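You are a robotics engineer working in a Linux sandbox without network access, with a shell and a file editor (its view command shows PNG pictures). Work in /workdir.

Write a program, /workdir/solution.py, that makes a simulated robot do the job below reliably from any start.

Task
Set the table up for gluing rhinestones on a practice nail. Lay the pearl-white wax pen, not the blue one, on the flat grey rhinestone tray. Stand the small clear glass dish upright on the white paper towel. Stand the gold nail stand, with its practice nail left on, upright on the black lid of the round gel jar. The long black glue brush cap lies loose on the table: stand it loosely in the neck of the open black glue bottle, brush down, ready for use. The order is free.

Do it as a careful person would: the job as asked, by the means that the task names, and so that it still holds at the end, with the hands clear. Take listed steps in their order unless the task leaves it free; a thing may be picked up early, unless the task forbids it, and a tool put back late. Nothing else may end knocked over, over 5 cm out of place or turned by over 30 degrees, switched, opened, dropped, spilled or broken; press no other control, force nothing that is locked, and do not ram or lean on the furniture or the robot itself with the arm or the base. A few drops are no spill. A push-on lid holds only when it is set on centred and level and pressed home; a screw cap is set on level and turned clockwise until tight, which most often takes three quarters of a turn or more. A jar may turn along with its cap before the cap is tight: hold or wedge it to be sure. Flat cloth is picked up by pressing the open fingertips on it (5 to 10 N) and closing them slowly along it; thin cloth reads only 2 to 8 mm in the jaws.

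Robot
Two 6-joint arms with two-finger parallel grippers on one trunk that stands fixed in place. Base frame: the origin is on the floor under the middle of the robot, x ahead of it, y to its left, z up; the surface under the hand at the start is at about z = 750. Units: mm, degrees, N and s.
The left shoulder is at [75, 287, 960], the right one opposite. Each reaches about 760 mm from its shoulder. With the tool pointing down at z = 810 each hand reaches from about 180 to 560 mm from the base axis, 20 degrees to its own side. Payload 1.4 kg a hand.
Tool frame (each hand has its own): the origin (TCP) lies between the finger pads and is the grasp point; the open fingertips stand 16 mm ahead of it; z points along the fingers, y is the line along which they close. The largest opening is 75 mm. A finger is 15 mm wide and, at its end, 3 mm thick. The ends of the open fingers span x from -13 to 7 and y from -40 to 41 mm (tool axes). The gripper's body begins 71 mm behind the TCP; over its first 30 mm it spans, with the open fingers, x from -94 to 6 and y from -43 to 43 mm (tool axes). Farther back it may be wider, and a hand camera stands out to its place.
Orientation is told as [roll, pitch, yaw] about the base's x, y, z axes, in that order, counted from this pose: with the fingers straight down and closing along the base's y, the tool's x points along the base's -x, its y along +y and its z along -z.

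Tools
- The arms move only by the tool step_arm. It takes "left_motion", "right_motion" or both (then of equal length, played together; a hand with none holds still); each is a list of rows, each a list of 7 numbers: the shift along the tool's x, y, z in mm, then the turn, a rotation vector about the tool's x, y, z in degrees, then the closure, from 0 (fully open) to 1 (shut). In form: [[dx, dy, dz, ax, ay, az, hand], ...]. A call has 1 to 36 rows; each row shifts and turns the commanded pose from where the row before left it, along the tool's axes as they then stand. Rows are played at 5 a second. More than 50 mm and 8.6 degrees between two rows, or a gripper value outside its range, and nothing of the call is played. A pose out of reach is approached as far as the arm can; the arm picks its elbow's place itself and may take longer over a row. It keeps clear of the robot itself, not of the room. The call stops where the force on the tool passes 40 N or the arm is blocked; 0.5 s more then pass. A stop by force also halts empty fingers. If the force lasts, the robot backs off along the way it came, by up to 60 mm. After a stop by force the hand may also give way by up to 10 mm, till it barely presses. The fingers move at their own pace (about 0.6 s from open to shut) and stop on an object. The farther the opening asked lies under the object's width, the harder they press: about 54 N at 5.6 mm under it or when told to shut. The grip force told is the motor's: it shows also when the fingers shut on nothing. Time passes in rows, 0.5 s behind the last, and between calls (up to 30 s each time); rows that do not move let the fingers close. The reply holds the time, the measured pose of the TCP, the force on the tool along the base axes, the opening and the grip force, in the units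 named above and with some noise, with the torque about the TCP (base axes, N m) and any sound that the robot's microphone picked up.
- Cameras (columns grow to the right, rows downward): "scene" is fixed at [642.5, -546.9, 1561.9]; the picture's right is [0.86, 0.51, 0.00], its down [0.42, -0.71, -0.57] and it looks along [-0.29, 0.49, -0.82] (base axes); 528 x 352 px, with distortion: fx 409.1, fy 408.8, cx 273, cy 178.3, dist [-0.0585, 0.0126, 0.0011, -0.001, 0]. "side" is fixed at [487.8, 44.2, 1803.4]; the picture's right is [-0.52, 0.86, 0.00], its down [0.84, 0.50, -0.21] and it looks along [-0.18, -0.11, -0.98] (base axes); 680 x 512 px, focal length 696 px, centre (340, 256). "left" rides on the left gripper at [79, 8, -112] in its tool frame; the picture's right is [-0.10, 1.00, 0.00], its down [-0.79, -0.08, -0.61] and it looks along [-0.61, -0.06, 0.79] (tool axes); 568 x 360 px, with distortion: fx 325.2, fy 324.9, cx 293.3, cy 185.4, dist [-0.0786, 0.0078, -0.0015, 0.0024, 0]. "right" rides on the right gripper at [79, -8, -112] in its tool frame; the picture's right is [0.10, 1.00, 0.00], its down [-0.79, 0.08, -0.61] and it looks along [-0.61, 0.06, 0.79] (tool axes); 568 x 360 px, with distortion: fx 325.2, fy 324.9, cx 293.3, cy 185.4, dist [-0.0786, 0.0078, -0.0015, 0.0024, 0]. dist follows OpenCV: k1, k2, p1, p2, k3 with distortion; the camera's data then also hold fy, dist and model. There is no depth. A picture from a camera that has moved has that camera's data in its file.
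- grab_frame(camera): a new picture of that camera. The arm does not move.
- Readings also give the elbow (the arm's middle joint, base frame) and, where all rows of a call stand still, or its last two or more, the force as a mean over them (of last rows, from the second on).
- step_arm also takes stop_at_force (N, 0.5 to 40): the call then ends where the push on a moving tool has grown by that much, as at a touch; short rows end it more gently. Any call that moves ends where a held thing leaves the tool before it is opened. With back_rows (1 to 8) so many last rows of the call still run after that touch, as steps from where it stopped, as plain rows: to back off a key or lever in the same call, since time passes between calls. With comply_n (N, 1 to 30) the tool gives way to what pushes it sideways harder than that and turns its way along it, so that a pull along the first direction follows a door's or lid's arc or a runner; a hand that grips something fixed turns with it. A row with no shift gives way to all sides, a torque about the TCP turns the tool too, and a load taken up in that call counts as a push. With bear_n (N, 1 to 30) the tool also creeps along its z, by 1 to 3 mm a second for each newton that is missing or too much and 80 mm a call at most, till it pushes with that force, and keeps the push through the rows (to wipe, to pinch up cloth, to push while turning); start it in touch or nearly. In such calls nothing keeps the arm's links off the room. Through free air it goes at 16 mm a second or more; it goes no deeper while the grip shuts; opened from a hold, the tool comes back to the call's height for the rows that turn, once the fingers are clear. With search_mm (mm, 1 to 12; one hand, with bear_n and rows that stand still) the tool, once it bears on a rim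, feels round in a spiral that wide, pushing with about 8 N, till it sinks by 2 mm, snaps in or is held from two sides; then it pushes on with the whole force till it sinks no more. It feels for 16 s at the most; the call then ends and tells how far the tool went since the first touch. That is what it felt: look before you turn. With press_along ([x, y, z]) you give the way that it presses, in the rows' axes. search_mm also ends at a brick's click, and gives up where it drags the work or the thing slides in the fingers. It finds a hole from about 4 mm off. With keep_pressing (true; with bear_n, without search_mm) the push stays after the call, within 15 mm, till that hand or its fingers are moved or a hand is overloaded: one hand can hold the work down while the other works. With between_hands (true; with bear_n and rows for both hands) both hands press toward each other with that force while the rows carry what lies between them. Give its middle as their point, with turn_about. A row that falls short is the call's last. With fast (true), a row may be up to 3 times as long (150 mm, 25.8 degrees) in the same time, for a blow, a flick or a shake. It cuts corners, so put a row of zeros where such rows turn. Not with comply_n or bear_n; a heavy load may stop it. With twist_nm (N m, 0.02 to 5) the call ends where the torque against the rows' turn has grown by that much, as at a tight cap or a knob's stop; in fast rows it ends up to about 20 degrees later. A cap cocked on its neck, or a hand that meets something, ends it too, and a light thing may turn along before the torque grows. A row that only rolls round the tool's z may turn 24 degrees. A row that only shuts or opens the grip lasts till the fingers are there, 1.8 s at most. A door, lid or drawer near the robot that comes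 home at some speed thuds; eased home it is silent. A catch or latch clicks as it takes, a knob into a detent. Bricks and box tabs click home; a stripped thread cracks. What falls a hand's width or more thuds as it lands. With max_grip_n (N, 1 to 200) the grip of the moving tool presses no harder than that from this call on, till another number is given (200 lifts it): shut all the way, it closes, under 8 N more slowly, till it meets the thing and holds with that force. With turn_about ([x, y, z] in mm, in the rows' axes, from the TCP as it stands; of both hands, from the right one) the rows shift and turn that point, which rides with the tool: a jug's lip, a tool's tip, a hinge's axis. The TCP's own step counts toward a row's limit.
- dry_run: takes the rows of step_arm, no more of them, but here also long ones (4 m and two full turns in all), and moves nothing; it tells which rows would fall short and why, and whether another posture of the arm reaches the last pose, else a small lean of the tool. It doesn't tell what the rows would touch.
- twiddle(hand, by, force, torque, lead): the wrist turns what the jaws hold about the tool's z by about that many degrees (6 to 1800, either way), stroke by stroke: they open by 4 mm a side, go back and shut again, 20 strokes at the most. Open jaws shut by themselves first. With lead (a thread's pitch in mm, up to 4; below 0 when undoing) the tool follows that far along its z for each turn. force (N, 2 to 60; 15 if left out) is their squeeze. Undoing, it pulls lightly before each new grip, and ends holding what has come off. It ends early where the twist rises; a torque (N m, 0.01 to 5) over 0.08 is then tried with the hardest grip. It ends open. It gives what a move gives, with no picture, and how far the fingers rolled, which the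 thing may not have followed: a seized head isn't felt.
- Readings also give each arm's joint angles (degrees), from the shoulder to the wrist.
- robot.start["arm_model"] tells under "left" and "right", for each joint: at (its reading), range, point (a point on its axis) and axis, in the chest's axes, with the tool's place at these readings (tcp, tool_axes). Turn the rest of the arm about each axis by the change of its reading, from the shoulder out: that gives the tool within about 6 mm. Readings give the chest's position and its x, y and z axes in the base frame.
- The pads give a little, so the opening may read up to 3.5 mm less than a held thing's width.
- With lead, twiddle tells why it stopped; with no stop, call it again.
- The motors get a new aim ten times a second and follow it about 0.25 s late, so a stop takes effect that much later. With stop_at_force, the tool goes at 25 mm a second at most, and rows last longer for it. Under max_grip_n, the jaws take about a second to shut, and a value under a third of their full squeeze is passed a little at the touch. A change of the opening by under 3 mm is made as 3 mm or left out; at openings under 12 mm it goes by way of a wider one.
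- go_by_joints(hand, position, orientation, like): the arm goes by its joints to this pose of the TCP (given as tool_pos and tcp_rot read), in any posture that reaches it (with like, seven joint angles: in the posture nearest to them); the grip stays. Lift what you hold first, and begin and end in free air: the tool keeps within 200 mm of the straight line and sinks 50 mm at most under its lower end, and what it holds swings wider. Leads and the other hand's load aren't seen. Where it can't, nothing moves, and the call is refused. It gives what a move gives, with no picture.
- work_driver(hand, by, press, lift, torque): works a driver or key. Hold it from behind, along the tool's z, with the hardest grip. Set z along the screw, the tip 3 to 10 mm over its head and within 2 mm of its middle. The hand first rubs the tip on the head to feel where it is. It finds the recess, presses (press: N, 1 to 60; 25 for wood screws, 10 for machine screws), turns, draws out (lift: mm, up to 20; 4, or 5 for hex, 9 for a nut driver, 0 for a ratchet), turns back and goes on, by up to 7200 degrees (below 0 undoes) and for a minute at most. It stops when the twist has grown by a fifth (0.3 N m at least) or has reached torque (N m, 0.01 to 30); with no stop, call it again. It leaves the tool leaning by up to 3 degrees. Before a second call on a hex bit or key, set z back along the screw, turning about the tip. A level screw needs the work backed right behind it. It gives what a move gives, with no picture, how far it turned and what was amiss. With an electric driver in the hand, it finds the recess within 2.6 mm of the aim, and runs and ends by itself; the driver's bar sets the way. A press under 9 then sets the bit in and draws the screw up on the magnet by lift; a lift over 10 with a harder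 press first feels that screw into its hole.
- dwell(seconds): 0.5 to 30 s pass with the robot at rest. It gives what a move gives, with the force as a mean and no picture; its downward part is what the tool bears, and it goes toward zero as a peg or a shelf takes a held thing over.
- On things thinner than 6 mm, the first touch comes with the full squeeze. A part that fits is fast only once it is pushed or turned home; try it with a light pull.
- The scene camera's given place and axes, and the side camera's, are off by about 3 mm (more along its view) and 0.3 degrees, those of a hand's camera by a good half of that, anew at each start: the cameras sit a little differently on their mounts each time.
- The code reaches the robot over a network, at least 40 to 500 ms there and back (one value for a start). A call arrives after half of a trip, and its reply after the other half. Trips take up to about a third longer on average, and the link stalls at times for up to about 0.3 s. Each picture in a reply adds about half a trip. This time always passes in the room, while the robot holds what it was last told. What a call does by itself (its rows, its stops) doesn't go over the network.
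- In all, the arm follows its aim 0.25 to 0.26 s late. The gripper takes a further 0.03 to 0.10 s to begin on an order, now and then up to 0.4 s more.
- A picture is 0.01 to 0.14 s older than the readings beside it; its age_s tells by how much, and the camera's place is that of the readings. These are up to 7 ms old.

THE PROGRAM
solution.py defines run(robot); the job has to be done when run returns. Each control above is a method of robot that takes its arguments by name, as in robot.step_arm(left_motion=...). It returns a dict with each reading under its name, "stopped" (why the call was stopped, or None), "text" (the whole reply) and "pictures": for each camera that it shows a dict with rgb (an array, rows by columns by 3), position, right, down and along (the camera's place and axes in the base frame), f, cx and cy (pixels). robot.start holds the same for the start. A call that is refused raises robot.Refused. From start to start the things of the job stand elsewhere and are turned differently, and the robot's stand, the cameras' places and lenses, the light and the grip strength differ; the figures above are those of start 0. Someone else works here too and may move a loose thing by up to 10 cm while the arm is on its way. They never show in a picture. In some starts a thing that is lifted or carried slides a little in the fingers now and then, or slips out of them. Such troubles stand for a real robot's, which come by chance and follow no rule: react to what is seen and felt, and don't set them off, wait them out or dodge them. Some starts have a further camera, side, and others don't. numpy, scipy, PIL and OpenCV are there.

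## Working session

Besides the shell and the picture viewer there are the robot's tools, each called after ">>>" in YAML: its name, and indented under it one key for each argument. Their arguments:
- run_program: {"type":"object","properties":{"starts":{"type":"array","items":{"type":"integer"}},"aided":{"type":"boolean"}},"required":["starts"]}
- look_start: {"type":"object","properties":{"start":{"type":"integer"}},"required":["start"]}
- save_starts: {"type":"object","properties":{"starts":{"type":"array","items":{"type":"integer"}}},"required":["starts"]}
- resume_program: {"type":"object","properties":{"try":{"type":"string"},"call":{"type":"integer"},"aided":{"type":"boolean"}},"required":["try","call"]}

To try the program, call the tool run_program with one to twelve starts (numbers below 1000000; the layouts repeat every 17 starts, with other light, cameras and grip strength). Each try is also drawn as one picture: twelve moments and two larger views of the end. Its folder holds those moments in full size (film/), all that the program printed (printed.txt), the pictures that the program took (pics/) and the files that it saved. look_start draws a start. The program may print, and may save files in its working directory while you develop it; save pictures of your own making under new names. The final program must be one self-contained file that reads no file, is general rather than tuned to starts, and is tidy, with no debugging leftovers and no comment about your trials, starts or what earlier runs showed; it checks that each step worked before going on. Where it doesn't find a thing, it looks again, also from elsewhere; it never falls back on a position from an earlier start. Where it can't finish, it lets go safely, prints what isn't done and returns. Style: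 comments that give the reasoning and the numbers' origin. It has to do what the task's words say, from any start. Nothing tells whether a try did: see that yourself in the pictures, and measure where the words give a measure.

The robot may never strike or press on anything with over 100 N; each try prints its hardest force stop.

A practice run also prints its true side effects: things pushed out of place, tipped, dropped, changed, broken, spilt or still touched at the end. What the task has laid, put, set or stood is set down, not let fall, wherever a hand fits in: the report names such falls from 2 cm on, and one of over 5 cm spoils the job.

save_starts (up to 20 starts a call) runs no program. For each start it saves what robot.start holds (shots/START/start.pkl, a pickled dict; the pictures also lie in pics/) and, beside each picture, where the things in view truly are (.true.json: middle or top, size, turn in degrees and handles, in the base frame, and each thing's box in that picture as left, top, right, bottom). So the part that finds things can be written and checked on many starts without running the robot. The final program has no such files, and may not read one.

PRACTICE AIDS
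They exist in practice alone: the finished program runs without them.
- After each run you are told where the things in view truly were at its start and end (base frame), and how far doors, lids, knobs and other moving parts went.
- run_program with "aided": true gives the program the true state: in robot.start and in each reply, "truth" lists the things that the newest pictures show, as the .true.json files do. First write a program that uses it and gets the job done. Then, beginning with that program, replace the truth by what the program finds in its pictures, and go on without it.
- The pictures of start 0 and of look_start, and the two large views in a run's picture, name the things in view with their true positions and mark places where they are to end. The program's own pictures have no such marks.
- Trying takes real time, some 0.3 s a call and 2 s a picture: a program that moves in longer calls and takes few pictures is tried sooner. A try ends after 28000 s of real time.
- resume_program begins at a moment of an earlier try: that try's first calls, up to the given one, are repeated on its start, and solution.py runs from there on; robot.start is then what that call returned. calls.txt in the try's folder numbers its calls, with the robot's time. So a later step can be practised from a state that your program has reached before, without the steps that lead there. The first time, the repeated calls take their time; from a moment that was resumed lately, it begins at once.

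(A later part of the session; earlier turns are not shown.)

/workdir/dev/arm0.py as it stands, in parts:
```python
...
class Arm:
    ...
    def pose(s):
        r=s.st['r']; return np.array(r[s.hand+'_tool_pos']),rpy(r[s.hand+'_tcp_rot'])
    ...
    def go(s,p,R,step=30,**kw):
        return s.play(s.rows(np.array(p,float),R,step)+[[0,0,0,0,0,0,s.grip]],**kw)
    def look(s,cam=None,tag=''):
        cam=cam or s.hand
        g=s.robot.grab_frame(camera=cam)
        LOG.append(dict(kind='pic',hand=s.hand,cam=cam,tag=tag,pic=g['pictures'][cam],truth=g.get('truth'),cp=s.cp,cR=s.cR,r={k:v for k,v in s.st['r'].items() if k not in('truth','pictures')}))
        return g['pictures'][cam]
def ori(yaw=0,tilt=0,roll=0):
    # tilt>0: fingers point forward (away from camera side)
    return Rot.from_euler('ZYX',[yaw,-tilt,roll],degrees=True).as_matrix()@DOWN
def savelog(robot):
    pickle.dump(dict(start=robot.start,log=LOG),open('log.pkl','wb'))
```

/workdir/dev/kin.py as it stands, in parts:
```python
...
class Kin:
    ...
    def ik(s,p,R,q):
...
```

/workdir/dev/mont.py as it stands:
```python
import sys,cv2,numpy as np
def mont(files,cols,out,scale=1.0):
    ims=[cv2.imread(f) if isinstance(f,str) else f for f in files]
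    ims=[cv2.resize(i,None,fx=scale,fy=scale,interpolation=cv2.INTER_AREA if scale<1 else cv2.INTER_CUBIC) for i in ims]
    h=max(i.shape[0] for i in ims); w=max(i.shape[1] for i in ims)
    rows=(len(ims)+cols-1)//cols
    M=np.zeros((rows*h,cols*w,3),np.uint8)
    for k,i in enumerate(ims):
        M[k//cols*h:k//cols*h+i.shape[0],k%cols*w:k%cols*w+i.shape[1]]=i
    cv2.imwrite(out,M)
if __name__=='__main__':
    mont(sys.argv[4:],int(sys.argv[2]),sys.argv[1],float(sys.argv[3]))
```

```bash
cd /workdir; python3 -c "
import pickle,numpy as np,sys
sys.path.insert(0,'dev')
from kin import *
np.set_printoptions(precision=1,suppress=True,linewidth=150)
D=pickle.load(open('runs/003_start6/log.pkl','rb'))
print(D['start']['right_tool_pos'])
for e in D['log'][:8]:
    h=e['hand'];print(e['kind'],h,e['cp'],e['r'][h+'_tool_pos'],e['r'][h+'_tcp_rot'],e['r']['right_tool_pos'],e['r']['clock'], [k for k in e['r'] if not k.startswith(('left_','right_'))])
    print([l for l in e['r']['text'].split('\n') if not l.startswith(('left_','right_','chest','clock'))])
import cv2
from mont import mont
ims=[e['pic']['rgb'][...,::-1].copy() for e in D['log'] if e['kind']=='pic']
mont(ims[:9],3,'v/a.png');mont(ims[9:16],3,'v/b.png')
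"
```

```text
[311.8, -118.8, 998.3]
move left [ 300.  330. 1000.] [298.1, 330.5, 998.9] [0.7, 0.4, 0.2] [311.8, -118.8, 998.3] 2.1 ['stopped', 'text', 'clock', "left joints allow a turn about the tool's z of", 'chest position', 'chest axes']
["left joints allow a turn about the tool's z of: [120.0, -130.0]"]
move right [ 311.8 -118.8  998.3] [311.8, -118.9, 998.3] [-0.2, -0.2, 0.3] [311.8, -118.9, 998.3] 3.2 ['stopped', 'text', 'clock', "right joints allow a turn about the tool's z of", 'chest position', 'chest axes']
["right joints allow a turn about the tool's z of: [90.0, -160.0]"]
move right [ 450.  -320.   998.3] [422.6, -282.6, 997.5] [-0.3, -0.7, 0.2] [422.6, -282.6, 997.5] 5.6 ['stopped', 'text', 'clock', 'right hand out of reach, approached as far as the arm can', "right joints allow a turn about the tool's z of", 'chest position', 'chest axes']
['right hand out of reach, approached as far as the arm can: row 8 (row 8: joint 4 at its end (1 is at the shoulder); short by 19.0 mm and 0.0 degrees)', "right joints allow a turn about the tool's z of: [120.0, -120.0]"]
move right [ 450. -320.  838.] [426.8, -282.9, 840.1] [-0.3, -1.1, 0.1] [426.8, -282.9, 840.1] 7.7 ['stopped', 'text', 'clock', "right joints allow a turn about the tool's z of", 'chest position', 'chest axes']
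["right joints allow a turn about the tool's z of: [120.0, -120.0]"]
pic right [ 450. -320.  838.] [426.8, -282.9, 840.1] [-0.3, -1.1, 0.1] [426.8, -282.9, 840.1] 7.7 ['stopped', 'text', 'clock', "right joints allow a turn about the tool's z of", 'chest position', 'chest axes']
["right joints allow a turn about the tool's z of: [120.0, -120.0]"]
move right [ 450. -320.  880.] [422.0, -283.3, 871.1] [-0.4, 0.5, 0.1] [422.0, -283.3, 871.1] 9.4 ['stopped', 'text', 'clock', "right joints allow a turn about the tool's z of", 'chest position', 'chest axes']
["right joints allow a turn about the tool's z of: [120.0, -120.0]"]
move right [ 450. -320.  880.] [422.0, -283.3, 871.1] [-0.4, 0.5, 0.1] [422.0, -283.3, 871.1] 10.6 ['stopped', 'text', 'clock', "right joints allow a turn about the tool's z of", 'chest position', 'chest axes']
["right joints allow a turn about the tool's z of: [120.0, -120.0]"]
move right [ 450. -320.  793.] [427.2, -283.5, 796.5] [-0.3, -1.0, 0.1] [427.2, -283.5, 796.5] 12.1 ['stopped', 'text', 'clock', "right joints allow a turn about the tool's z of", 'chest position', 'chest axes']
["right joints allow a turn about the tool's z of: [120.0, -120.0]"]
```

View /workdir/v/a.png

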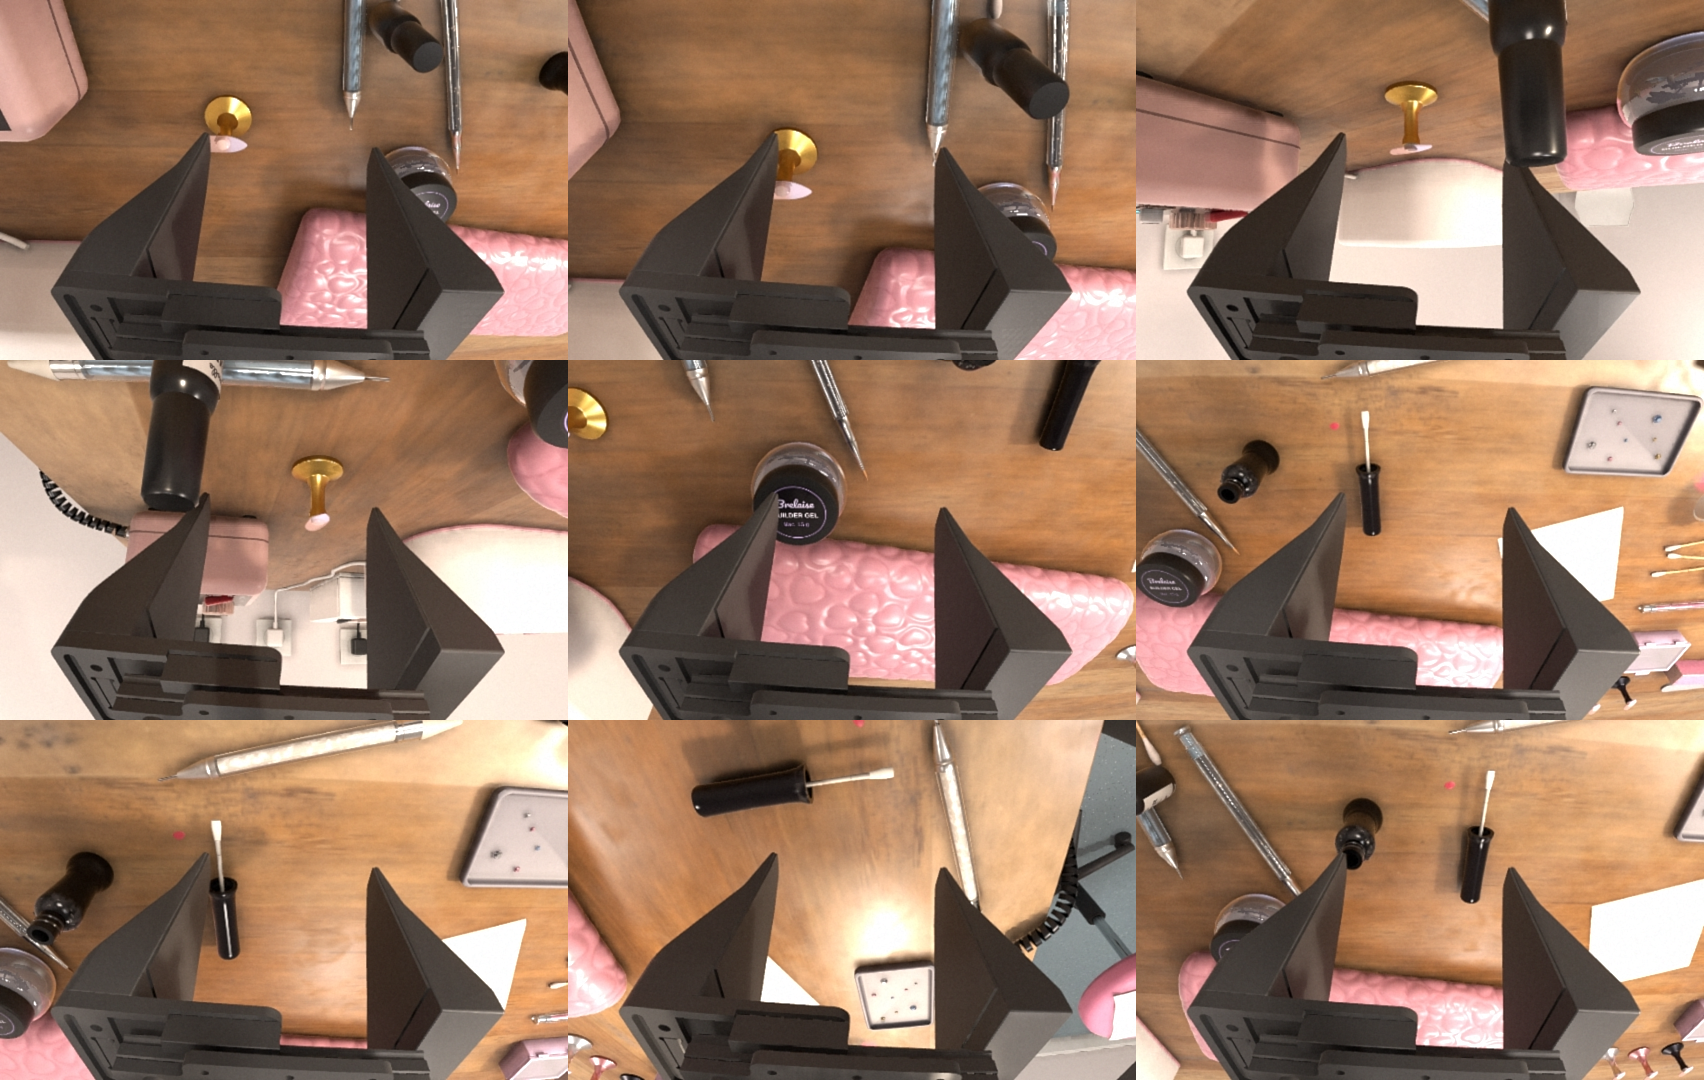

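View /workdir/v/b.png

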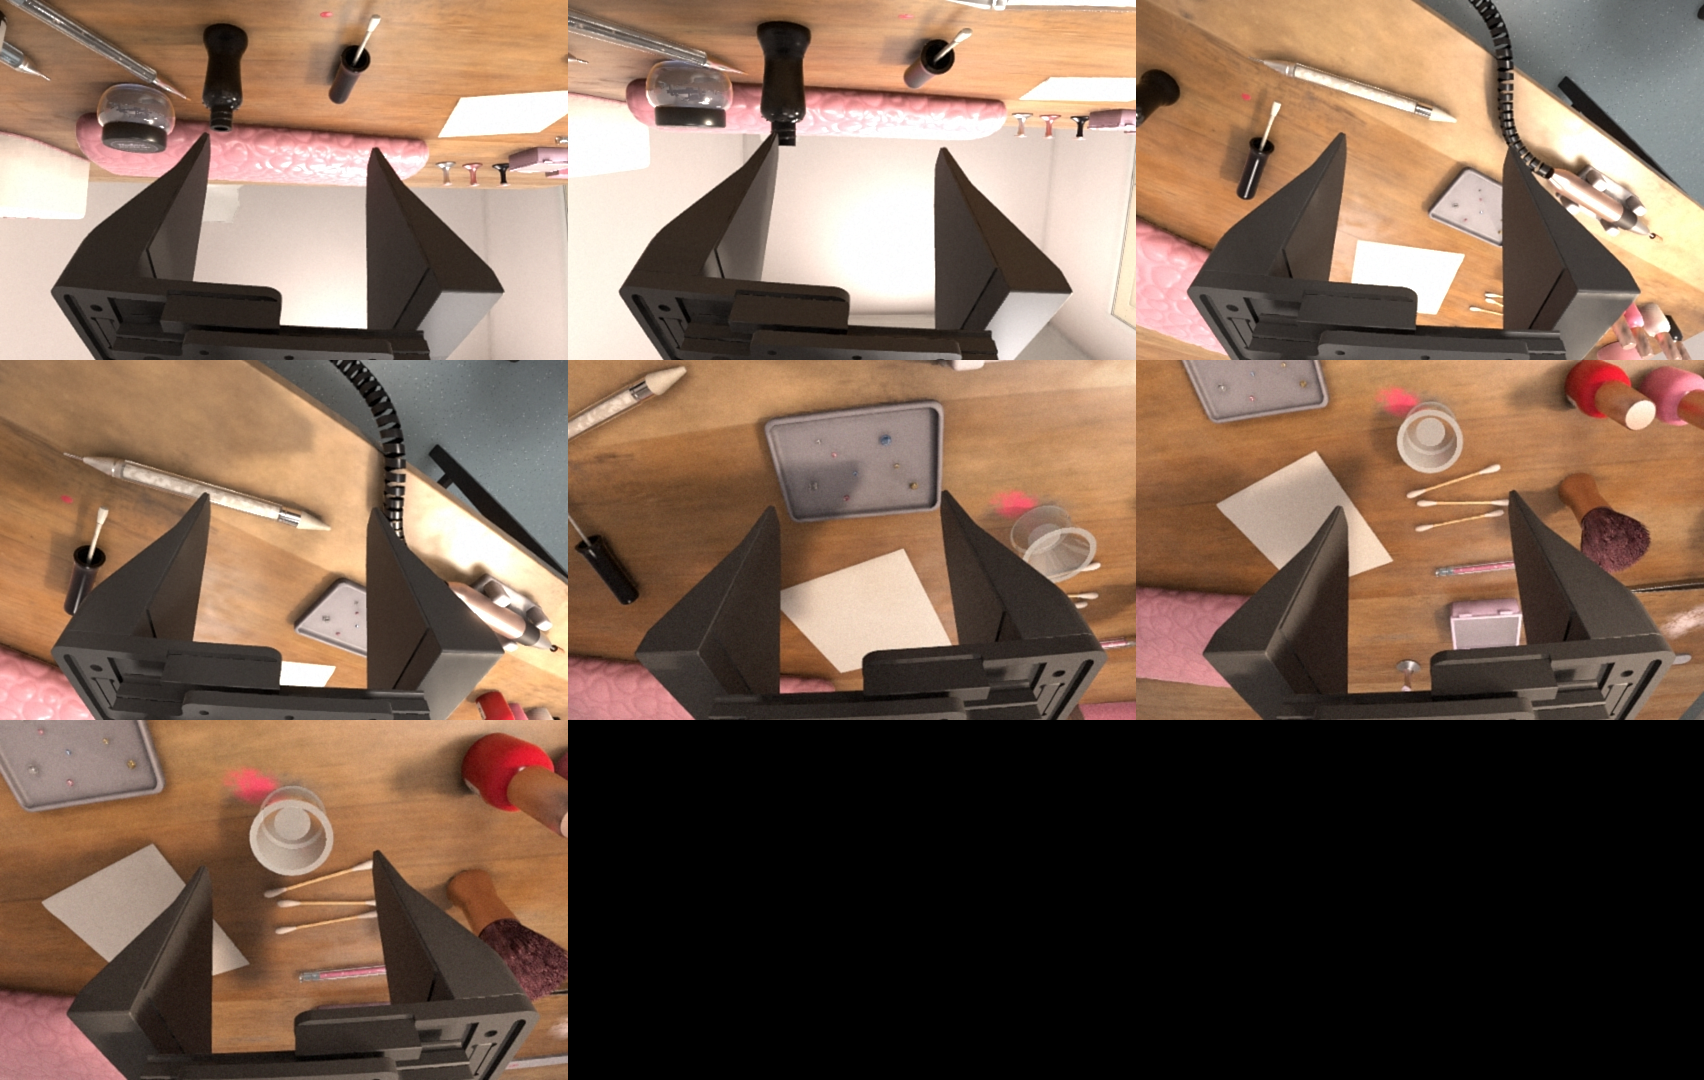

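```bash
cd /workdir; python3 -c "
import pickle,numpy as np,sys,cv2
sys.path.insert(0,'dev')
from mont import mont
D=pickle.load(open('runs/003_start6/log.pkl','rb'))
ims=[e['pic']['rgb'][...,::-1].copy() for e in D['log'] if e['kind']=='pic']
def c(i,x,y,w=140,h=140,g=0.7):
    return cv2.resize(((ims[i][y:y+h,x:x+w]/255.)**g*255).astype('u1'),None,fx=560/w,fy=560/w,interpolation=cv2.INTER_CUBIC)
mont([c(10,145,10),c(6,0,110),c(7,120,0,220,220),c(2,215,50,120,120),c(3,260,70,120,120),c(10,300,0,120,120)],3,'v/a.png')
"
```

```text
(no output)
```

View /workdir/v/a.png

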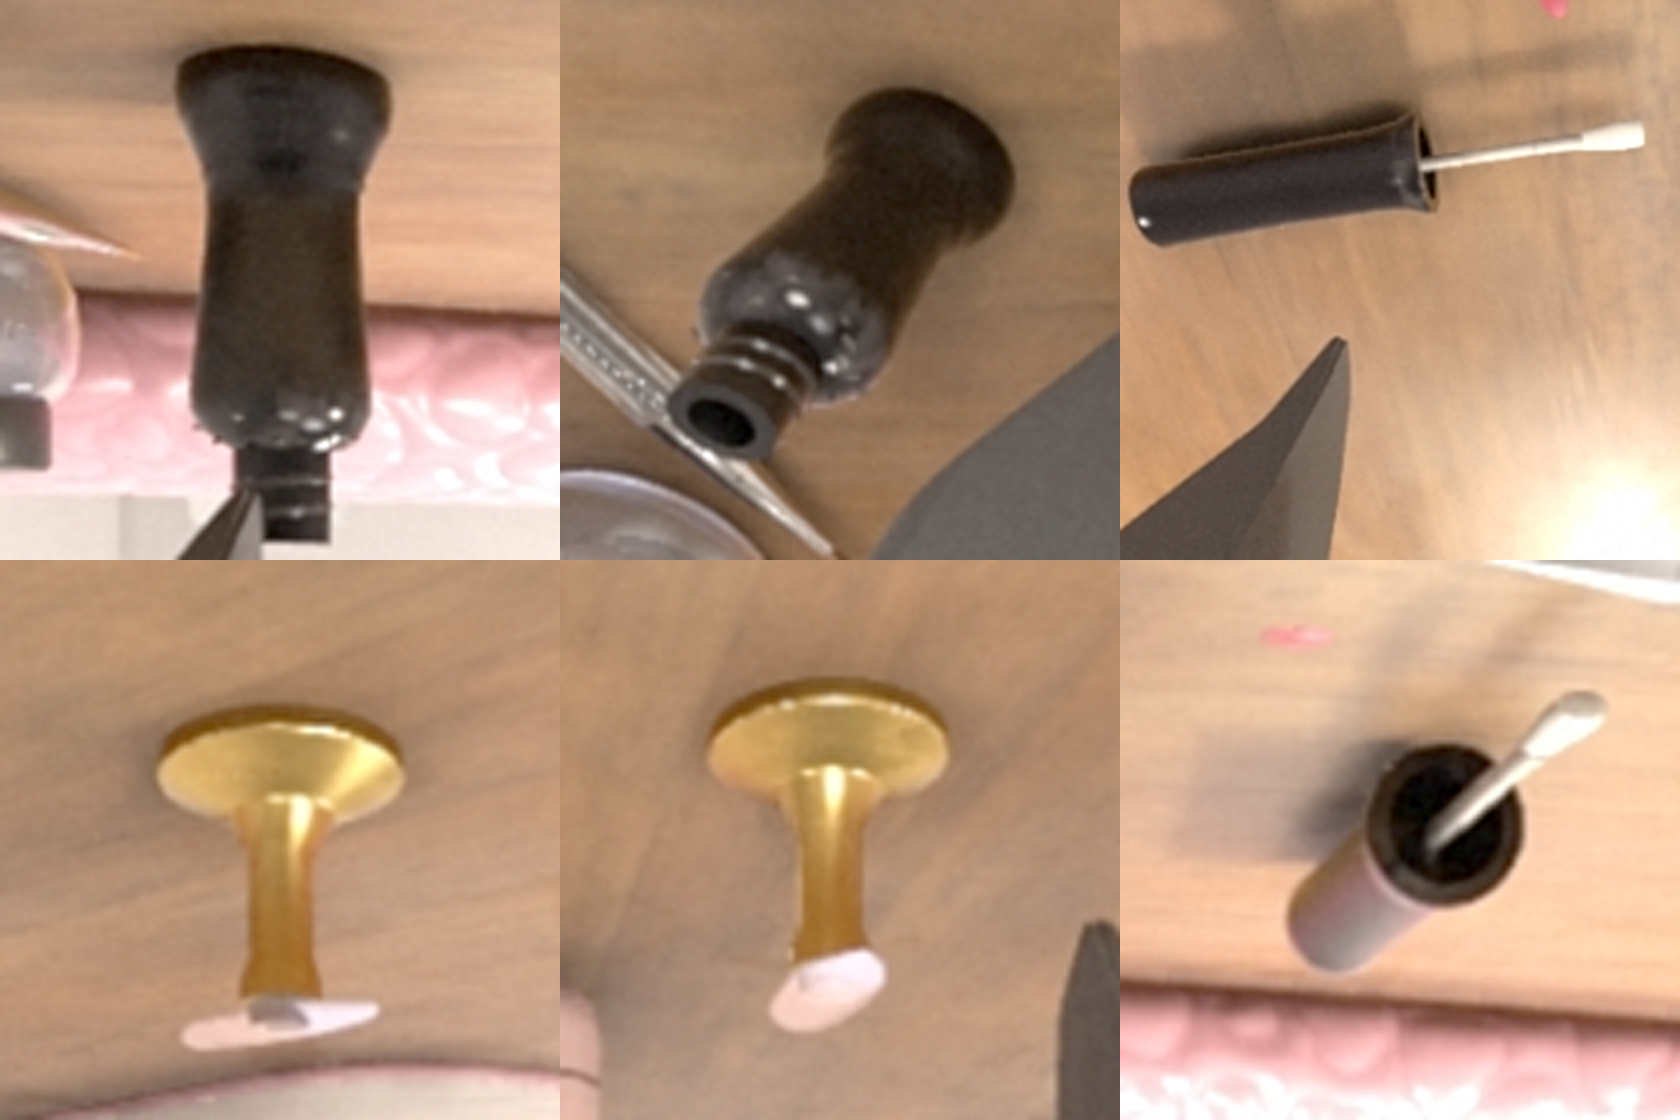

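```bash
cd /workdir; cat > dev/p2.py <<'E'
def run(robot):
    st={'r':robot.start}
    L,R=Arm(robot,'left',st),Arm(robot,'right',st)
    rng=np.random.default_rng(int(robot.start['left_tool_pos'][0]*10))
    def reach(a,p,o):
        q=a.q(); rv=Rot.from_matrix(a.cR.T@o).as_rotvec()
        for t in np.linspace(0.2,1,5):
            q,e=a.kin.ik(a.cp+(p-a.cp)*t,a.cR@Rot.from_rotvec(rv*t).as_matrix(),q)
            if e>0.5 or (q-a.kin.lim[:,0]).min()<3 or (a.kin.lim[:,1]-q).min()<3: return False
        return True
    try:
        L.go([250,380,980],ori(0))
        for a,sg in ((R,-1),(L,1)):
            n=0
            while n<22:
                p=np.array([rng.uniform(300,520),sg*rng.uniform(-60,330),rng.uniform(880,960)])
                o=ori(rng.uniform(-70,70),rng.choice([0,0,15,30])+rng.uniform(-10,10),rng.uniform(-12,12))
                if not reach(a,p,o): continue
                r=a.go(p,o,step=40)
                if 'out of reach' in r['text'] or r['stopped']: print(r['text']); a.cp,a.cR=a.pose()
                a.look(); n+=1
            a.go([280,sg*330,950],ori(0))
        L.look('scene');L.look('side')
    finally: savelog(robot)
E
cat dev/kin.py dev/arm0.py dev/p2.py > solution.py
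```

```text
(no output)
```

>>> run_program:
  starts: [6,1,11]
  aided: true

```text
start 6: the program ran to its end; ended at 143 s after 93 calls; force stops 0; side effects: none; picture: runs/004_start6/film.png
truly, at the start (base frame, mm): pearl wax pen middle [336.0, 24.0, 755.0], turned 103.0 degrees; rhinestone tray middle [380.0, 170.0, 754.0], turned 90.0 degrees; dappen dish middle [436.0, 280.0, 764.0], turned 129.0 degrees; paper towel middle [519.0, 161.0, 751.0], its own corners [[556.0, 231.0, 750.0], [556.0, 231.0, 751.0], [591.0, 127.0, 751.0], [591.0, 127.0, 750.0]], 53% lying open; gold nail stand middle [450.0, -320.0, 768.0], turned 90.0 degrees; gel jar lid middle [496.0, -184.0, 789.0], turned 90.0 degrees; glue brush cap middle [418.0, -20.0, 759.0], turned 90.0 degrees; nail glue bottle middle [406.0, -98.0, 778.0], turned -29.0 degrees; primer brush cap middle [383.0, -225.0, 787.0], turned 98.0 degrees; nail drill handpiece middle [315.0, 247.0, 766.0], turned 90.0 degrees; handpiece cradle middle [315.0, 250.0, 761.0], turned 90.0 degrees; primer bottle middle [383.0, -225.0, 774.0], turned 98.0 degrees; liner brush middle [424.0, -169.0, 755.0], turned 23.0 degrees; cotton swab middle [336.0, -229.0, 752.0], turned -168.0 degrees; blue wax pen middle [383.0, -244.0, 756.0], turned -173.0 degrees; sanding band middle [315.0, 331.0, 766.0], turned to -0.0 degrees (shut 0.0, open 360.0)
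truly, at the end (base frame, mm): pearl wax pen middle [336.0, 24.0, 755.0], turned 103.0 degrees; rhinestone tray middle [380.0, 170.0, 754.0], turned 90.0 degrees; dappen dish middle [436.0, 280.0, 764.0], turned 129.0 degrees; paper towel middle [519.0, 161.0, 751.0], its own corners [[556.0, 231.0, 750.0], [556.0, 231.0, 751.0], [591.0, 127.0, 751.0], [591.0, 127.0, 750.0]], 53% lying open; gold nail stand middle [450.0, -320.0, 768.0], turned 90.0 degrees; gel jar lid middle [496.0, -184.0, 789.0], turned 90.0 degrees; glue brush cap middle [418.0, -20.0, 759.0], turned 90.0 degrees; nail glue bottle middle [406.0, -98.0, 778.0], turned -29.0 degrees; direction slider middle [353.0, -440.0, 825.0], slid to 0.0 (shut 0.0, open 14.0); drill power switch middle [394.0, -432.0, 822.0], turned to -13.0 degrees (shut -13.0, open 13.0); primer brush cap middle [383.0, -225.0, 787.0], turned 98.0 degrees; cherry brush cap middle [415.0, 385.0, 789.0], turned 76.0 degrees; nail drill handpiece middle [315.0, 247.0, 766.0], turned 90.0 degrees; handpiece cradle middle [315.0, 250.0, 761.0], turned 90.0 degrees; cotton swab middle [336.0, -229.0, 752.0], turned -168.0 degrees; rose brush cap middle [423.0, 435.0, 789.0], turned 84.0 degrees
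truly, parts that move: sanding band turns from 0 (shut) to 360 (open) degrees: -0 at the start, -0 to -0 on the way, -0 at the end; drill power switch turns from -13 (shut) to 13 (open) degrees: -13 at the start, -13 to -13 on the way, -13 at the end; direction slider slides from 0 (shut) to 14 (open) mm: 0 at the start, 0 to 0 on the way, 0 at the end; speed dial turns from 0 (shut) to 270 (open) degrees: 0 at the start, 0 to 0 on the way, 0 at the end

start 1: the program ran to its end; ended at 139 s after 93 calls; force stops 0; side effects: none; picture: runs/004_start1/film.png
truly, at the start (base frame, mm): pearl wax pen middle [238.0, 8.0, 755.0], turned -101.0 degrees; rhinestone tray middle [339.0, 161.0, 754.0], turned -92.0 degrees; dappen dish middle [375.0, 293.0, 764.0], turned -48.0 degrees; paper towel middle [469.0, 160.0, 751.0], its own corners [[506.0, 231.0, 750.0], [506.0, 231.0, 751.0], [541.0, 127.0, 751.0], [541.0, 127.0, 750.0]], 53% lying open; gold nail stand middle [400.0, -320.0, 768.0], turned 90.0 degrees; gel jar lid middle [446.0, -184.0, 789.0], turned 90.0 degrees; glue brush cap middle [367.0, -20.0, 759.0], turned 90.0 degrees; nail glue bottle middle [428.0, -69.0, 778.0], turned 18.0 degrees; primer brush cap middle [333.0, -225.0, 787.0], turned 98.0 degrees; primer bottle middle [333.0, -225.0, 774.0], turned 98.0 degrees; liner brush middle [374.0, -169.0, 755.0], turned 23.0 degrees; nail drill handpiece middle [265.0, 247.0, 766.0], turned 90.0 degrees; cotton swab middle [286.0, -229.0, 752.0], turned -168.0 degrees; handpiece cradle middle [265.0, 250.0, 761.0], turned 90.0 degrees; blue wax pen middle [333.0, -244.0, 756.0], turned -173.0 degrees; builder gel jar middle [446.0, -184.0, 770.0], turned 90.0 degrees
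truly, at the end (base frame, mm): pearl wax pen middle [238.0, 8.0, 755.0], turned -101.0 degrees; rhinestone tray middle [339.0, 161.0, 754.0], turned -92.0 degrees; dappen dish middle [375.0, 293.0, 764.0], turned -48.0 degrees; paper towel middle [469.0, 160.0, 751.0], its own corners [[506.0, 231.0, 750.0], [506.0, 231.0, 751.0], [541.0, 127.0, 751.0], [541.0, 127.0, 750.0]], 53% lying open; gold nail stand middle [400.0, -320.0, 768.0], turned 90.0 degrees; gel jar lid middle [446.0, -184.0, 789.0], turned 90.0 degrees; glue brush cap middle [367.0, -20.0, 759.0], turned 90.0 degrees; nail glue bottle middle [428.0, -69.0, 778.0], turned 18.0 degrees; direction slider middle [303.0, -440.0, 825.0], slid to 0.0 (shut 0.0, open 14.0); cherry brush cap middle [365.0, 385.0, 789.0], turned 76.0 degrees; drill power switch middle [343.0, -432.0, 822.0], turned to -13.0 degrees (shut -13.0, open 13.0); sanding band middle [265.0, 331.0, 766.0], turned to -0.0 degrees (shut 0.0, open 360.0); primer brush cap middle [333.0, -225.0, 787.0], turned 98.0 degrees; rose brush cap middle [373.0, 435.0, 789.0], turned 84.0 degrees; nail drill handpiece middle [265.0, 247.0, 766.0], turned 90.0 degrees; practice nail middle [400.0, -320.0, 786.0], turned 90.0 degrees
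truly, parts that move: sanding band turns from 0 (shut) to 360 (open) degrees: -0 at the start, -0 to -0 on the way, -0 at the end; drill power switch turns from -13 (shut) to 13 (open) degrees: -13 at the start, -13 to -13 on the way, -13 at the end; direction slider slides from 0 (shut) to 14 (open) mm: 0 at the start, 0 to 0 on the way, 0 at the end; speed dial turns from 0 (shut) to 270 (open) degrees: 0 at the start, 0 to 0 on the way, 0 at the end

start 11: the program ran to its end; ended at 127 s after 93 calls; force stops 0; side effects: none; picture: runs/004_start11/film.png
truly, at the start (base frame, mm): pearl wax pen middle [385.0, -17.0, 755.0], turned 8.0 degrees; rhinestone tray middle [448.0, 139.0, 754.0], turned 106.0 degrees; dappen dish middle [471.0, 227.0, 764.0], turned 87.0 degrees; paper towel middle [569.0, 110.0, 751.0], its own corners [[606.0, 181.0, 750.0], [606.0, 181.0, 751.0], [641.0, 77.0, 751.0], [641.0, 77.0, 750.0]], 53% lying open; gold nail stand middle [500.0, -370.0, 768.0], turned 90.0 degrees; gel jar lid middle [546.0, -234.0, 789.0], turned 90.0 degrees; glue brush cap middle [467.0, -70.0, 759.0], turned 90.0 degrees; nail glue bottle middle [511.0, -141.0, 778.0], turned -145.0 degrees; nail drill handpiece middle [365.0, 197.0, 766.0], turned 90.0 degrees; primer brush cap middle [433.0, -275.0, 787.0], turned 98.0 degrees; handpiece cradle middle [365.0, 200.0, 761.0], turned 90.0 degrees; cotton swab middle [386.0, -279.0, 752.0], turned -168.0 degrees; primer bottle middle [433.0, -275.0, 774.0], turned 98.0 degrees; sanding band middle [365.0, 281.0, 766.0], turned to -0.0 degrees (shut 0.0, open 360.0); liner brush middle [474.0, -219.0, 755.0], turned 23.0 degrees; blue wax pen middle [433.0, -294.0, 756.0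], turned -173.0 degrees
truly, at the end (base frame, mm): pearl wax pen middle [385.0, -17.0, 755.0], turned 8.0 degrees; rhinestone tray middle [448.0, 139.0, 754.0], turned 106.0 degrees; dappen dish middle [471.0, 227.0, 764.0], turned 87.0 degrees; paper towel middle [569.0, 110.0, 751.0], its own corners [[606.0, 181.0, 750.0], [606.0, 181.0, 751.0], [641.0, 77.0, 751.0], [641.0, 77.0, 750.0]], 53% lying open; gold nail stand middle [500.0, -370.0, 768.0], turned 90.0 degrees; gel jar lid middle [546.0, -234.0, 789.0], turned 90.0 degrees; glue brush cap middle [467.0, -70.0, 759.0], turned 90.0 degrees; nail glue bottle middle [511.0, -141.0, 778.0], turned -145.0 degrees; sanding band middle [365.0, 281.0, 766.0], turned to -0.0 degrees (shut 0.0, open 360.0); primer brush cap middle [433.0, -275.0, 787.0], turned 98.0 degrees; cotton swab middle [386.0, -279.0, 752.0], turned -168.0 degrees; cherry brush cap middle [465.0, 335.0, 789.0], turned 76.0 degrees; direction slider middle [403.0, -490.0, 825.0], slid to 0.0 (shut 0.0, open 14.0); primer bottle middle [433.0, -275.0, 774.0], turned 98.0 degrees; nail drill handpiece middle [365.0, 197.0, 766.0], turned 90.0 degrees; rose brush cap middle [473.0, 385.0, 789.0], turned 84.0 degrees
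truly, parts that move: sanding band turns from 0 (shut) to 360 (open) degrees: -0 at the start, -0 to -0 on the way, -0 at the end; direction slider slides from 0 (shut) to 14 (open) mm: 0 at the start, 0 to 0 on the way, 0 at the end; drill power switch turns from -13 (shut) to 13 (open) degrees: -13 at the start, -13 to -13 on the way, -13 at the end
```

```bash
cd /workdir; cat > dev/cam.py <<'E'
import numpy as np, cv2
from scipy.spatial.transform import Rotation as Rot
class Cam:
    def __init__(s,pic,p=None,R=None):
        s.rgb=pic['rgb']; s.p=np.array(pic['position'],float) if p is None else p
        s.R=Rot.from_matrix(np.array([pic['right'],pic['down'],pic['along']]).T).as_matrix() if R is None else R
        s.f=np.array([pic['f'],pic.get('fy',pic['f'])]); s.c=np.array([pic['cx'],pic['cy']]); s.d=np.array(pic.get('dist',np.zeros(5)),float)
        s.K=np.array([[s.f[0],0,s.c[0]],[0,s.f[1],s.c[1]],[0,0,1]])
    def proj(s,P):
        Q=(np.asarray(P,float)-s.p)@s.R
        z=np.maximum(Q[...,2],1e-3); x=Q[...,0]/z;y=Q[...,1]/z; r2=np.minimum(x*x+y*y,2.5)
        k1,k2,p1,p2,k3=s.d; g=1+r2*(k1+r2*(k2+r2*k3))
        return np.stack([x*g+2*p1*x*y+p2*(r2+2*x*x),y*g+p1*(r2+2*y*y)+2*p2*x*y],-1)*s.f+s.c
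    def norm(s,uv):
        n=cv2.undistortPointsIter(np.asarray(uv,float).reshape(-1,1,2),s.K,s.d,None,None,(3,20,1e-8)).reshape(-1,2)
        return n
    def ray(s,uv): return np.c_[s.norm(uv),np.ones(len(np.reshape(uv,(-1,2))))]@s.R.T
    def hit(s,uv,z):
        d=s.ray(uv); return s.p+d*((z-s.p[2])/d[:,2])[:,None]
    def ortho(s,x0,x1,y0,y1,res,z=750,img=None):
        X,Y=np.meshgrid(np.arange(x0,x1,res),np.arange(y0,y1,res),indexing='ij')
        uv=s.proj(np.stack([X,Y,np.full(X.shape,z)],-1)).astype('f4')
        return cv2.remap(s.rgb if img is None else img,uv[...,0],uv[...,1],cv2.INTER_LINEAR)
E
python3 -c "
import pickle,numpy as np,sys,cv2
sys.path.insert(0,'dev')
from mont import mont
from cam import *
D=pickle.load(open('runs/004_start6/log.pkl','rb'))
P=[e for e in D['log'] if e['kind']=='pic']
o=[]
for e in P[0:4]+P[-2:]:
    im=Cam(e['pic']).ortho(230,630,-400,300,1.25)
    g=np.log(im[...,1].astype('f4')+8)
    b=cv2.GaussianBlur(g,(0,0),1.2)-cv2.GaussianBlur(g,(0,0),6)
    o+= [im[...,::-1].copy(),cv2.cvtColor(np.clip(128+b*1500,0,255).astype('u1'),cv2.COLOR_GRAY2BGR)]
mont([o[i] for i in (0,2,4,1,3,5,6,8,10,7,9,11)],3,'v/a.png')
"
```

```text
(no output)
```

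View /workdir/v/a.png

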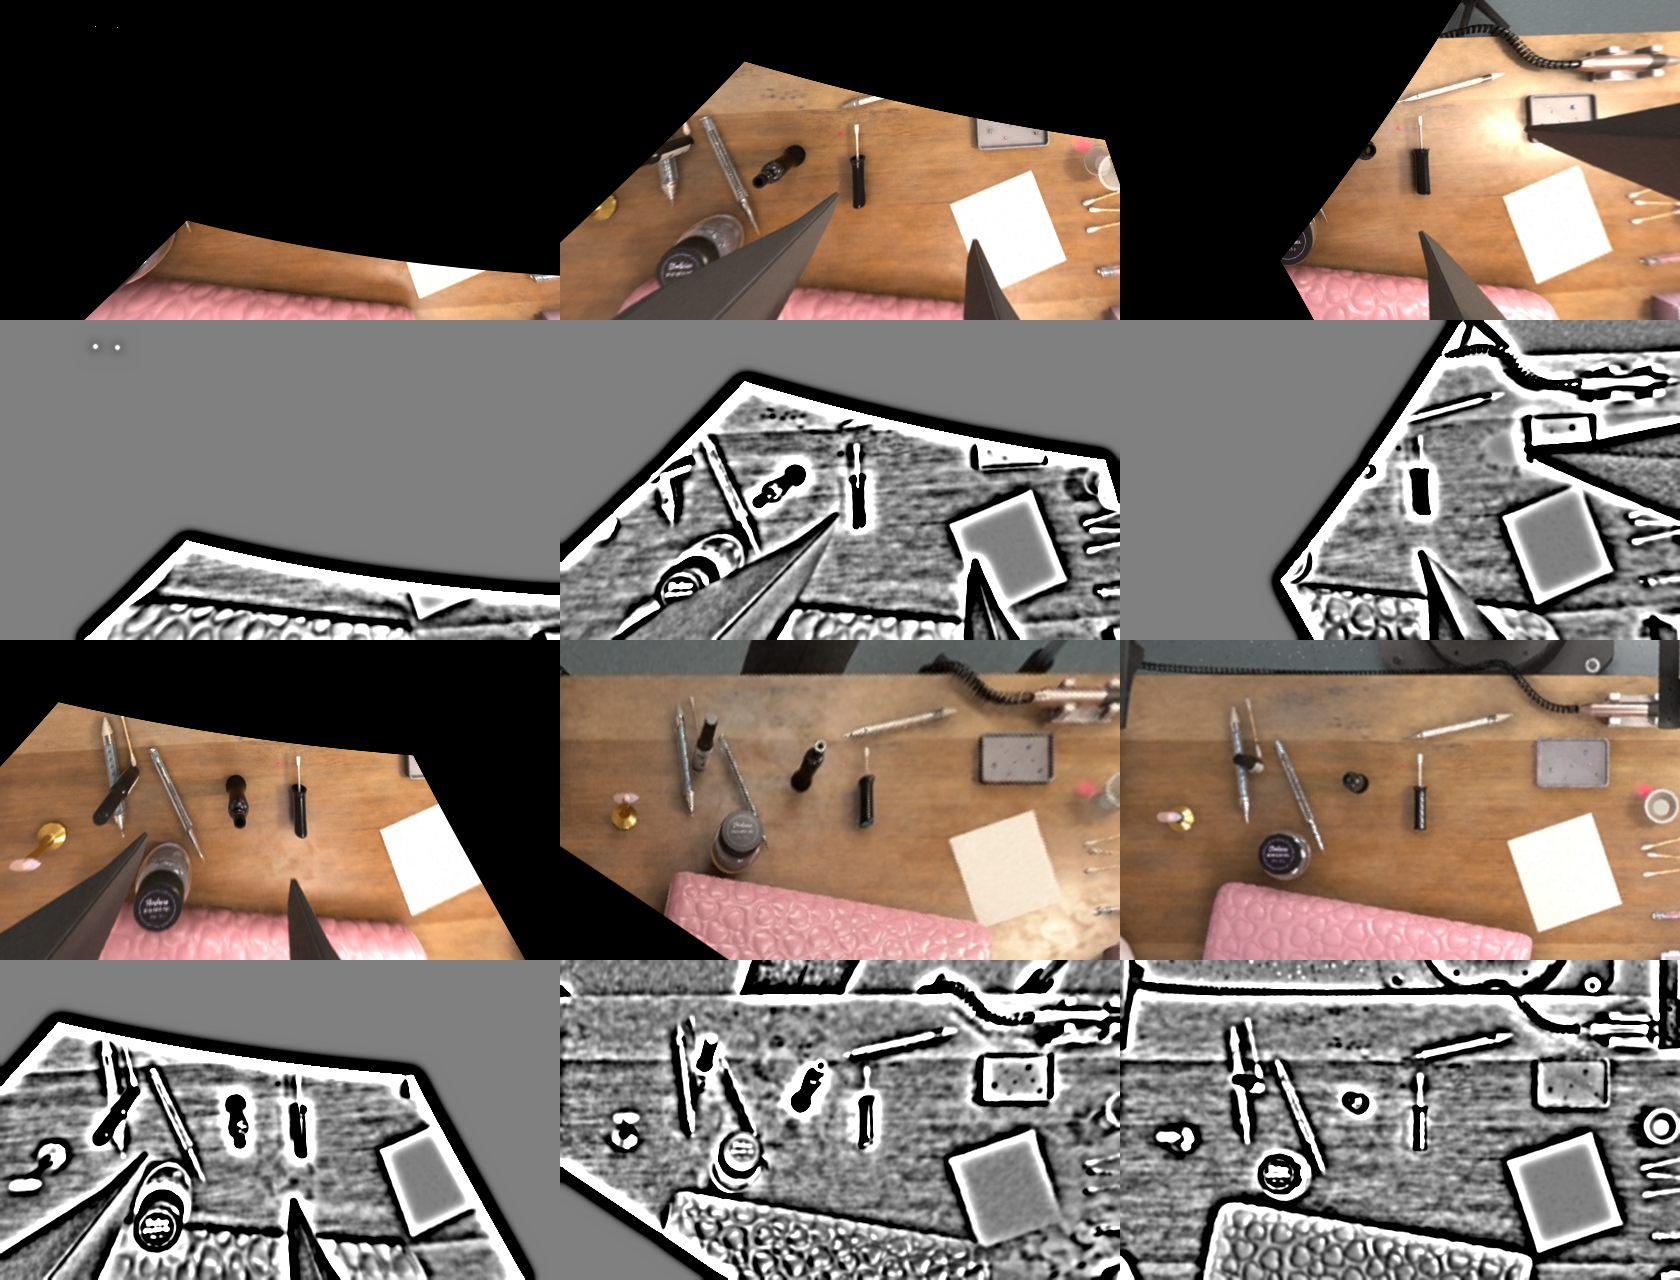

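```bash
cd /workdir; cat > dev/reg.py <<'E'
import numpy as np, cv2, pickle, sys
from cam import *
from kin import *
from scipy.optimize import least_squares
X0,X1,Y0,Y1=150,900,-600,620
POLY={'right':[(205,125),(218,130),(205,285),(290,280),(290,315),(360,320),(362,170),(370,140),(384,143),(445,225),(485,250),(512,290),(470,360),(85,360),(45,290),(80,235),(140,185)]}
POLY['left']=[(587-x,y) for x,y in POLY['right']]
def woodmask(rgb,name):
    f=cv2.GaussianBlur(rgb.astype('f4'),(0,0),1.0)+1
    r,g,b=f[...,0],f[...,1],f[...,2]
    m=(g/r<0.9)&(g/r>0.5)&(b/g<0.88)&(b/g>0.4)&(r>55)&(g<235)
    m=m.astype('u1')
    if name in POLY:
        k=np.zeros_like(m); cv2.fillPoly(k,[np.array(POLY[name],np.int32)],1); m[cv2.dilate(k,np.ones((9,9),'u1'))>0]=0
    m[:2]=0;m[-2:]=0;m[:,:2]=0;m[:,-2:]=0
    return cv2.erode(m,np.ones((3,3),'u1'))
def grain(c,name,res=1.0,s1=1.0,s2=5.0):
    g=np.log(c.rgb[...,1].astype('f4')+c.rgb[...,0]*0.5+10)
    X,Y=np.meshgrid(np.arange(X0,X1,res),np.arange(Y0,Y1,res),indexing='ij')
    P=np.stack([X,Y,np.full(X.shape,750.)],-1)
    uv=c.proj(P).astype('f4')
    m=cv2.remap(woodmask(c.rgb,name),uv[...,0],uv[...,1],cv2.INTER_NEAREST)
    d=P-c.p; dist=np.linalg.norm(d,axis=-1); foot=dist**2/(c.p[2]-750)/c.f[0]
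    m=(m*(foot<(2.6 if name in POLY else 5))*((d@c.R[:,2])>0.6*dist)).astype('f4')
    o=cv2.remap(g,uv[...,0],uv[...,1],cv2.INTER_LINEAR)
    bl=lambda s: cv2.GaussianBlur(o*m,(0,0),s/res)/(cv2.GaussianBlur(m,(0,0),s/res)+1e-4)
    b=bl(s1)-bl(s2)
    sd=np.sqrt(cv2.GaussianBlur(b*b*m,(0,0),4/res)/(cv2.GaussianBlur(m,(0,0),4/res)+1e-4)+0.008**2)
    return (b/sd*m).astype('f4'),m,foot
def match(b,m,ref,rm,half,search,res=1.0,step=None):
    step=step or half
    out=[]
    H,W=b.shape
    cov=cv2.blur(m,(2*half,2*half)); rc=cv2.blur(rm,(2*half,2*half))
    e=half+search
    for i in range(e,H-e,step):
        for j in range(e,W-e,step):
            if cov[i,j]<0.5 or rc[i,j]<0.5: continue
            t=b[i-half:i+half,j-half:j+half]
            s=cv2.matchTemplate(ref[i-e:i+e,j-e:j+e],t,cv2.TM_CCORR_NORMED)
            a,c=np.unravel_index(s.argmax(),s.shape)
            if s[a,c]<0.35 or min(a,c)==0 or max(a,c)==2*search: continue
            gr=np.array([s[a+1,c]-s[a-1,c],s[a,c+1]-s[a,c-1]])/2
            hx=(s[a+1,c+1]+s[a-1,c-1]-s[a+1,c-1]-s[a-1,c+1])/4
            Hs=-np.array([[s[a+1,c]+s[a-1,c]-2*s[a,c],hx],[hx,s[a,c+1]+s[a,c-1]-2*s[a,c]]])
            if np.linalg.eigvalsh(Hs)[0]<1e-3: continue
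            d=np.array([a,c])-search+np.clip(np.linalg.solve(Hs,gr),-1,1)
            mm=m[i-half:i+half,j-half:j+half]; cc=np.array([mm.sum(1)@np.arange(-half,half),mm.sum(0)@np.arange(-half,half)])/mm.sum()
            p=(np.array([i,j])+cc)*res+[X0,Y0]
            out.append((*p,*(p+d*res),s[a,c]))
    return np.array(out).reshape(-1,5)
def solve(c,c0,M,sig,prior=(10,4)):
    n=np.c_[M[:,:2],np.full(len(M),750.)]-c.p; n=n@c.R
    def pose(x): return c0.p+x[:3],Rot.from_rotvec(x[3:]).as_matrix()@c0.R
    def res(x):
        p,R=pose(x); d=n@R.T
        return p[:2]+d[:,:2]*((750-p[2])/d[:,2])[:,None]-M[:,2:4]
    x=np.r_[c.p-c0.p,Rot.from_matrix(c.R@c0.R.T).as_rotvec()]
    pr=np.r_[[1/prior[0]]*3,[1/np.radians(prior[1])]*3]
    for sg in sig:
      for it in range(4):
        r=res(x); w=1/(1+(np.linalg.norm(r,axis=1)/sg)**2)/sg
        Jm=np.stack([(res(x+np.eye(6)[k]*1e-4)-r)/1e-4 for k in range(6)],-1)
        A=np.r_[(Jm*w[:,None,None]).reshape(-1,6),np.diag(pr)]; bb=np.r_[(r*w[:,None]).ravel(),pr*x]
        x=x-np.linalg.lstsq(A,bb,rcond=None)[0]
    r=np.linalg.norm(res(x),axis=1)
    return pose(x),r,np.sqrt(np.diag(np.linalg.inv(A.T@A)))
def ransac(M,rng):
    A,inl=cv2.estimateAffine2D(M[:,:2].astype('f4'),M[:,2:4].astype('f4'),ransacReprojThreshold=4)
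    return M[inl.ravel()>0] if A is not None else M[:0]
if __name__=='__main__':
    run=sys.argv[1]
    D=pickle.load(open(run+'/log.pkl','rb'))
    P=[e for e in D['log'] if e['kind']=='pic']
    for h in ('left','right'): P.insert(0,dict(cam=h,hand=h,pic=D['start']['pictures'][h],r=D['start']))
    side=Cam(P[-1]['pic']); ref,rm,_=grain(side,'side')
    P=[e for e in P if e['cam'] in POLY]
    C0=[Cam(e['pic']) for e in P]; C=[Cam(e['pic']) for e in P]; ok=[False]*len(P); info=[None]*len(P)
    for rnd in range(4):
        acc=np.zeros_like(ref);wa=np.zeros_like(ref)
        if rnd<2: acc+=ref*0.1;wa+=rm*0.1
        for k,e in enumerate(P):
            c=C[k]
            if not ok[k]:
                c.p,c.R=C0[k].p,C0[k].R
                b,m,foot=grain(c,e['cam']); M=match(b,m,ref,rm,28,36,step=20)
                if len(M)<8: continue
                M=ransac(M,None)
                if len(M)<8: continue
                (c.p,c.R),r,sd=solve(c,C0[k],M,[8,3])
            for it in range(1 if ok[k] else 2):
                b,m,foot=grain(c,e['cam']); M=match(b,m,ref,rm,20,6)
                if len(M)<10: break
                (c.p,c.R),r,sd=solve(c,C0[k],M,[2,0.7])
            if len(M)<10: continue
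            ok[k]=(r<1).sum()>12 and (r<1).mean()>0.4; info[k]=(len(M),(r<1).mean(),np.median(r),sd)
            if ok[k]:
                b,m,foot=grain(c,e['cam']); w=m/np.maximum(foot,1)**2; acc+=b*w;wa+=w
        ref=(acc/(wa+1e-3)).astype('f4');rm=(wa>0.02).astype('f4')
        print(rnd,sum(ok),len(ok),np.median([i[2] for i,o in zip(info,ok) if o]))
    cv2.imwrite('v/map.png',np.clip(128+ref*60,0,255).astype('u1'))
    out=[]
    for k,e in enumerate(P):
        if ok[k]: out.append(dict(hand=e['cam'],r={a:b for a,b in e['r'].items() if a not in('pictures','truth')},p0=C0[k].p,R0=C0[k].R,p=C[k].p,R=C[k].R,info=info[k],k=k))
    pickle.dump(dict(start={a:b for a,b in D['start'].items() if a!='pictures'},poses=out),open(run+'/poses.pkl','wb'))
E
cd dev; ln -sfn ../v v; ln -sfn ../runs runs; time python3 reg.py runs/004_start6
```

```text
0 46 46 0.44830928084089294
1 46 46 0.2245075347532775
2 46 46 0.22565772184673388
3 46 46 0.2221258474822867
real	2m32.941s
user	2m28.222s
sys	0m7.019s
```

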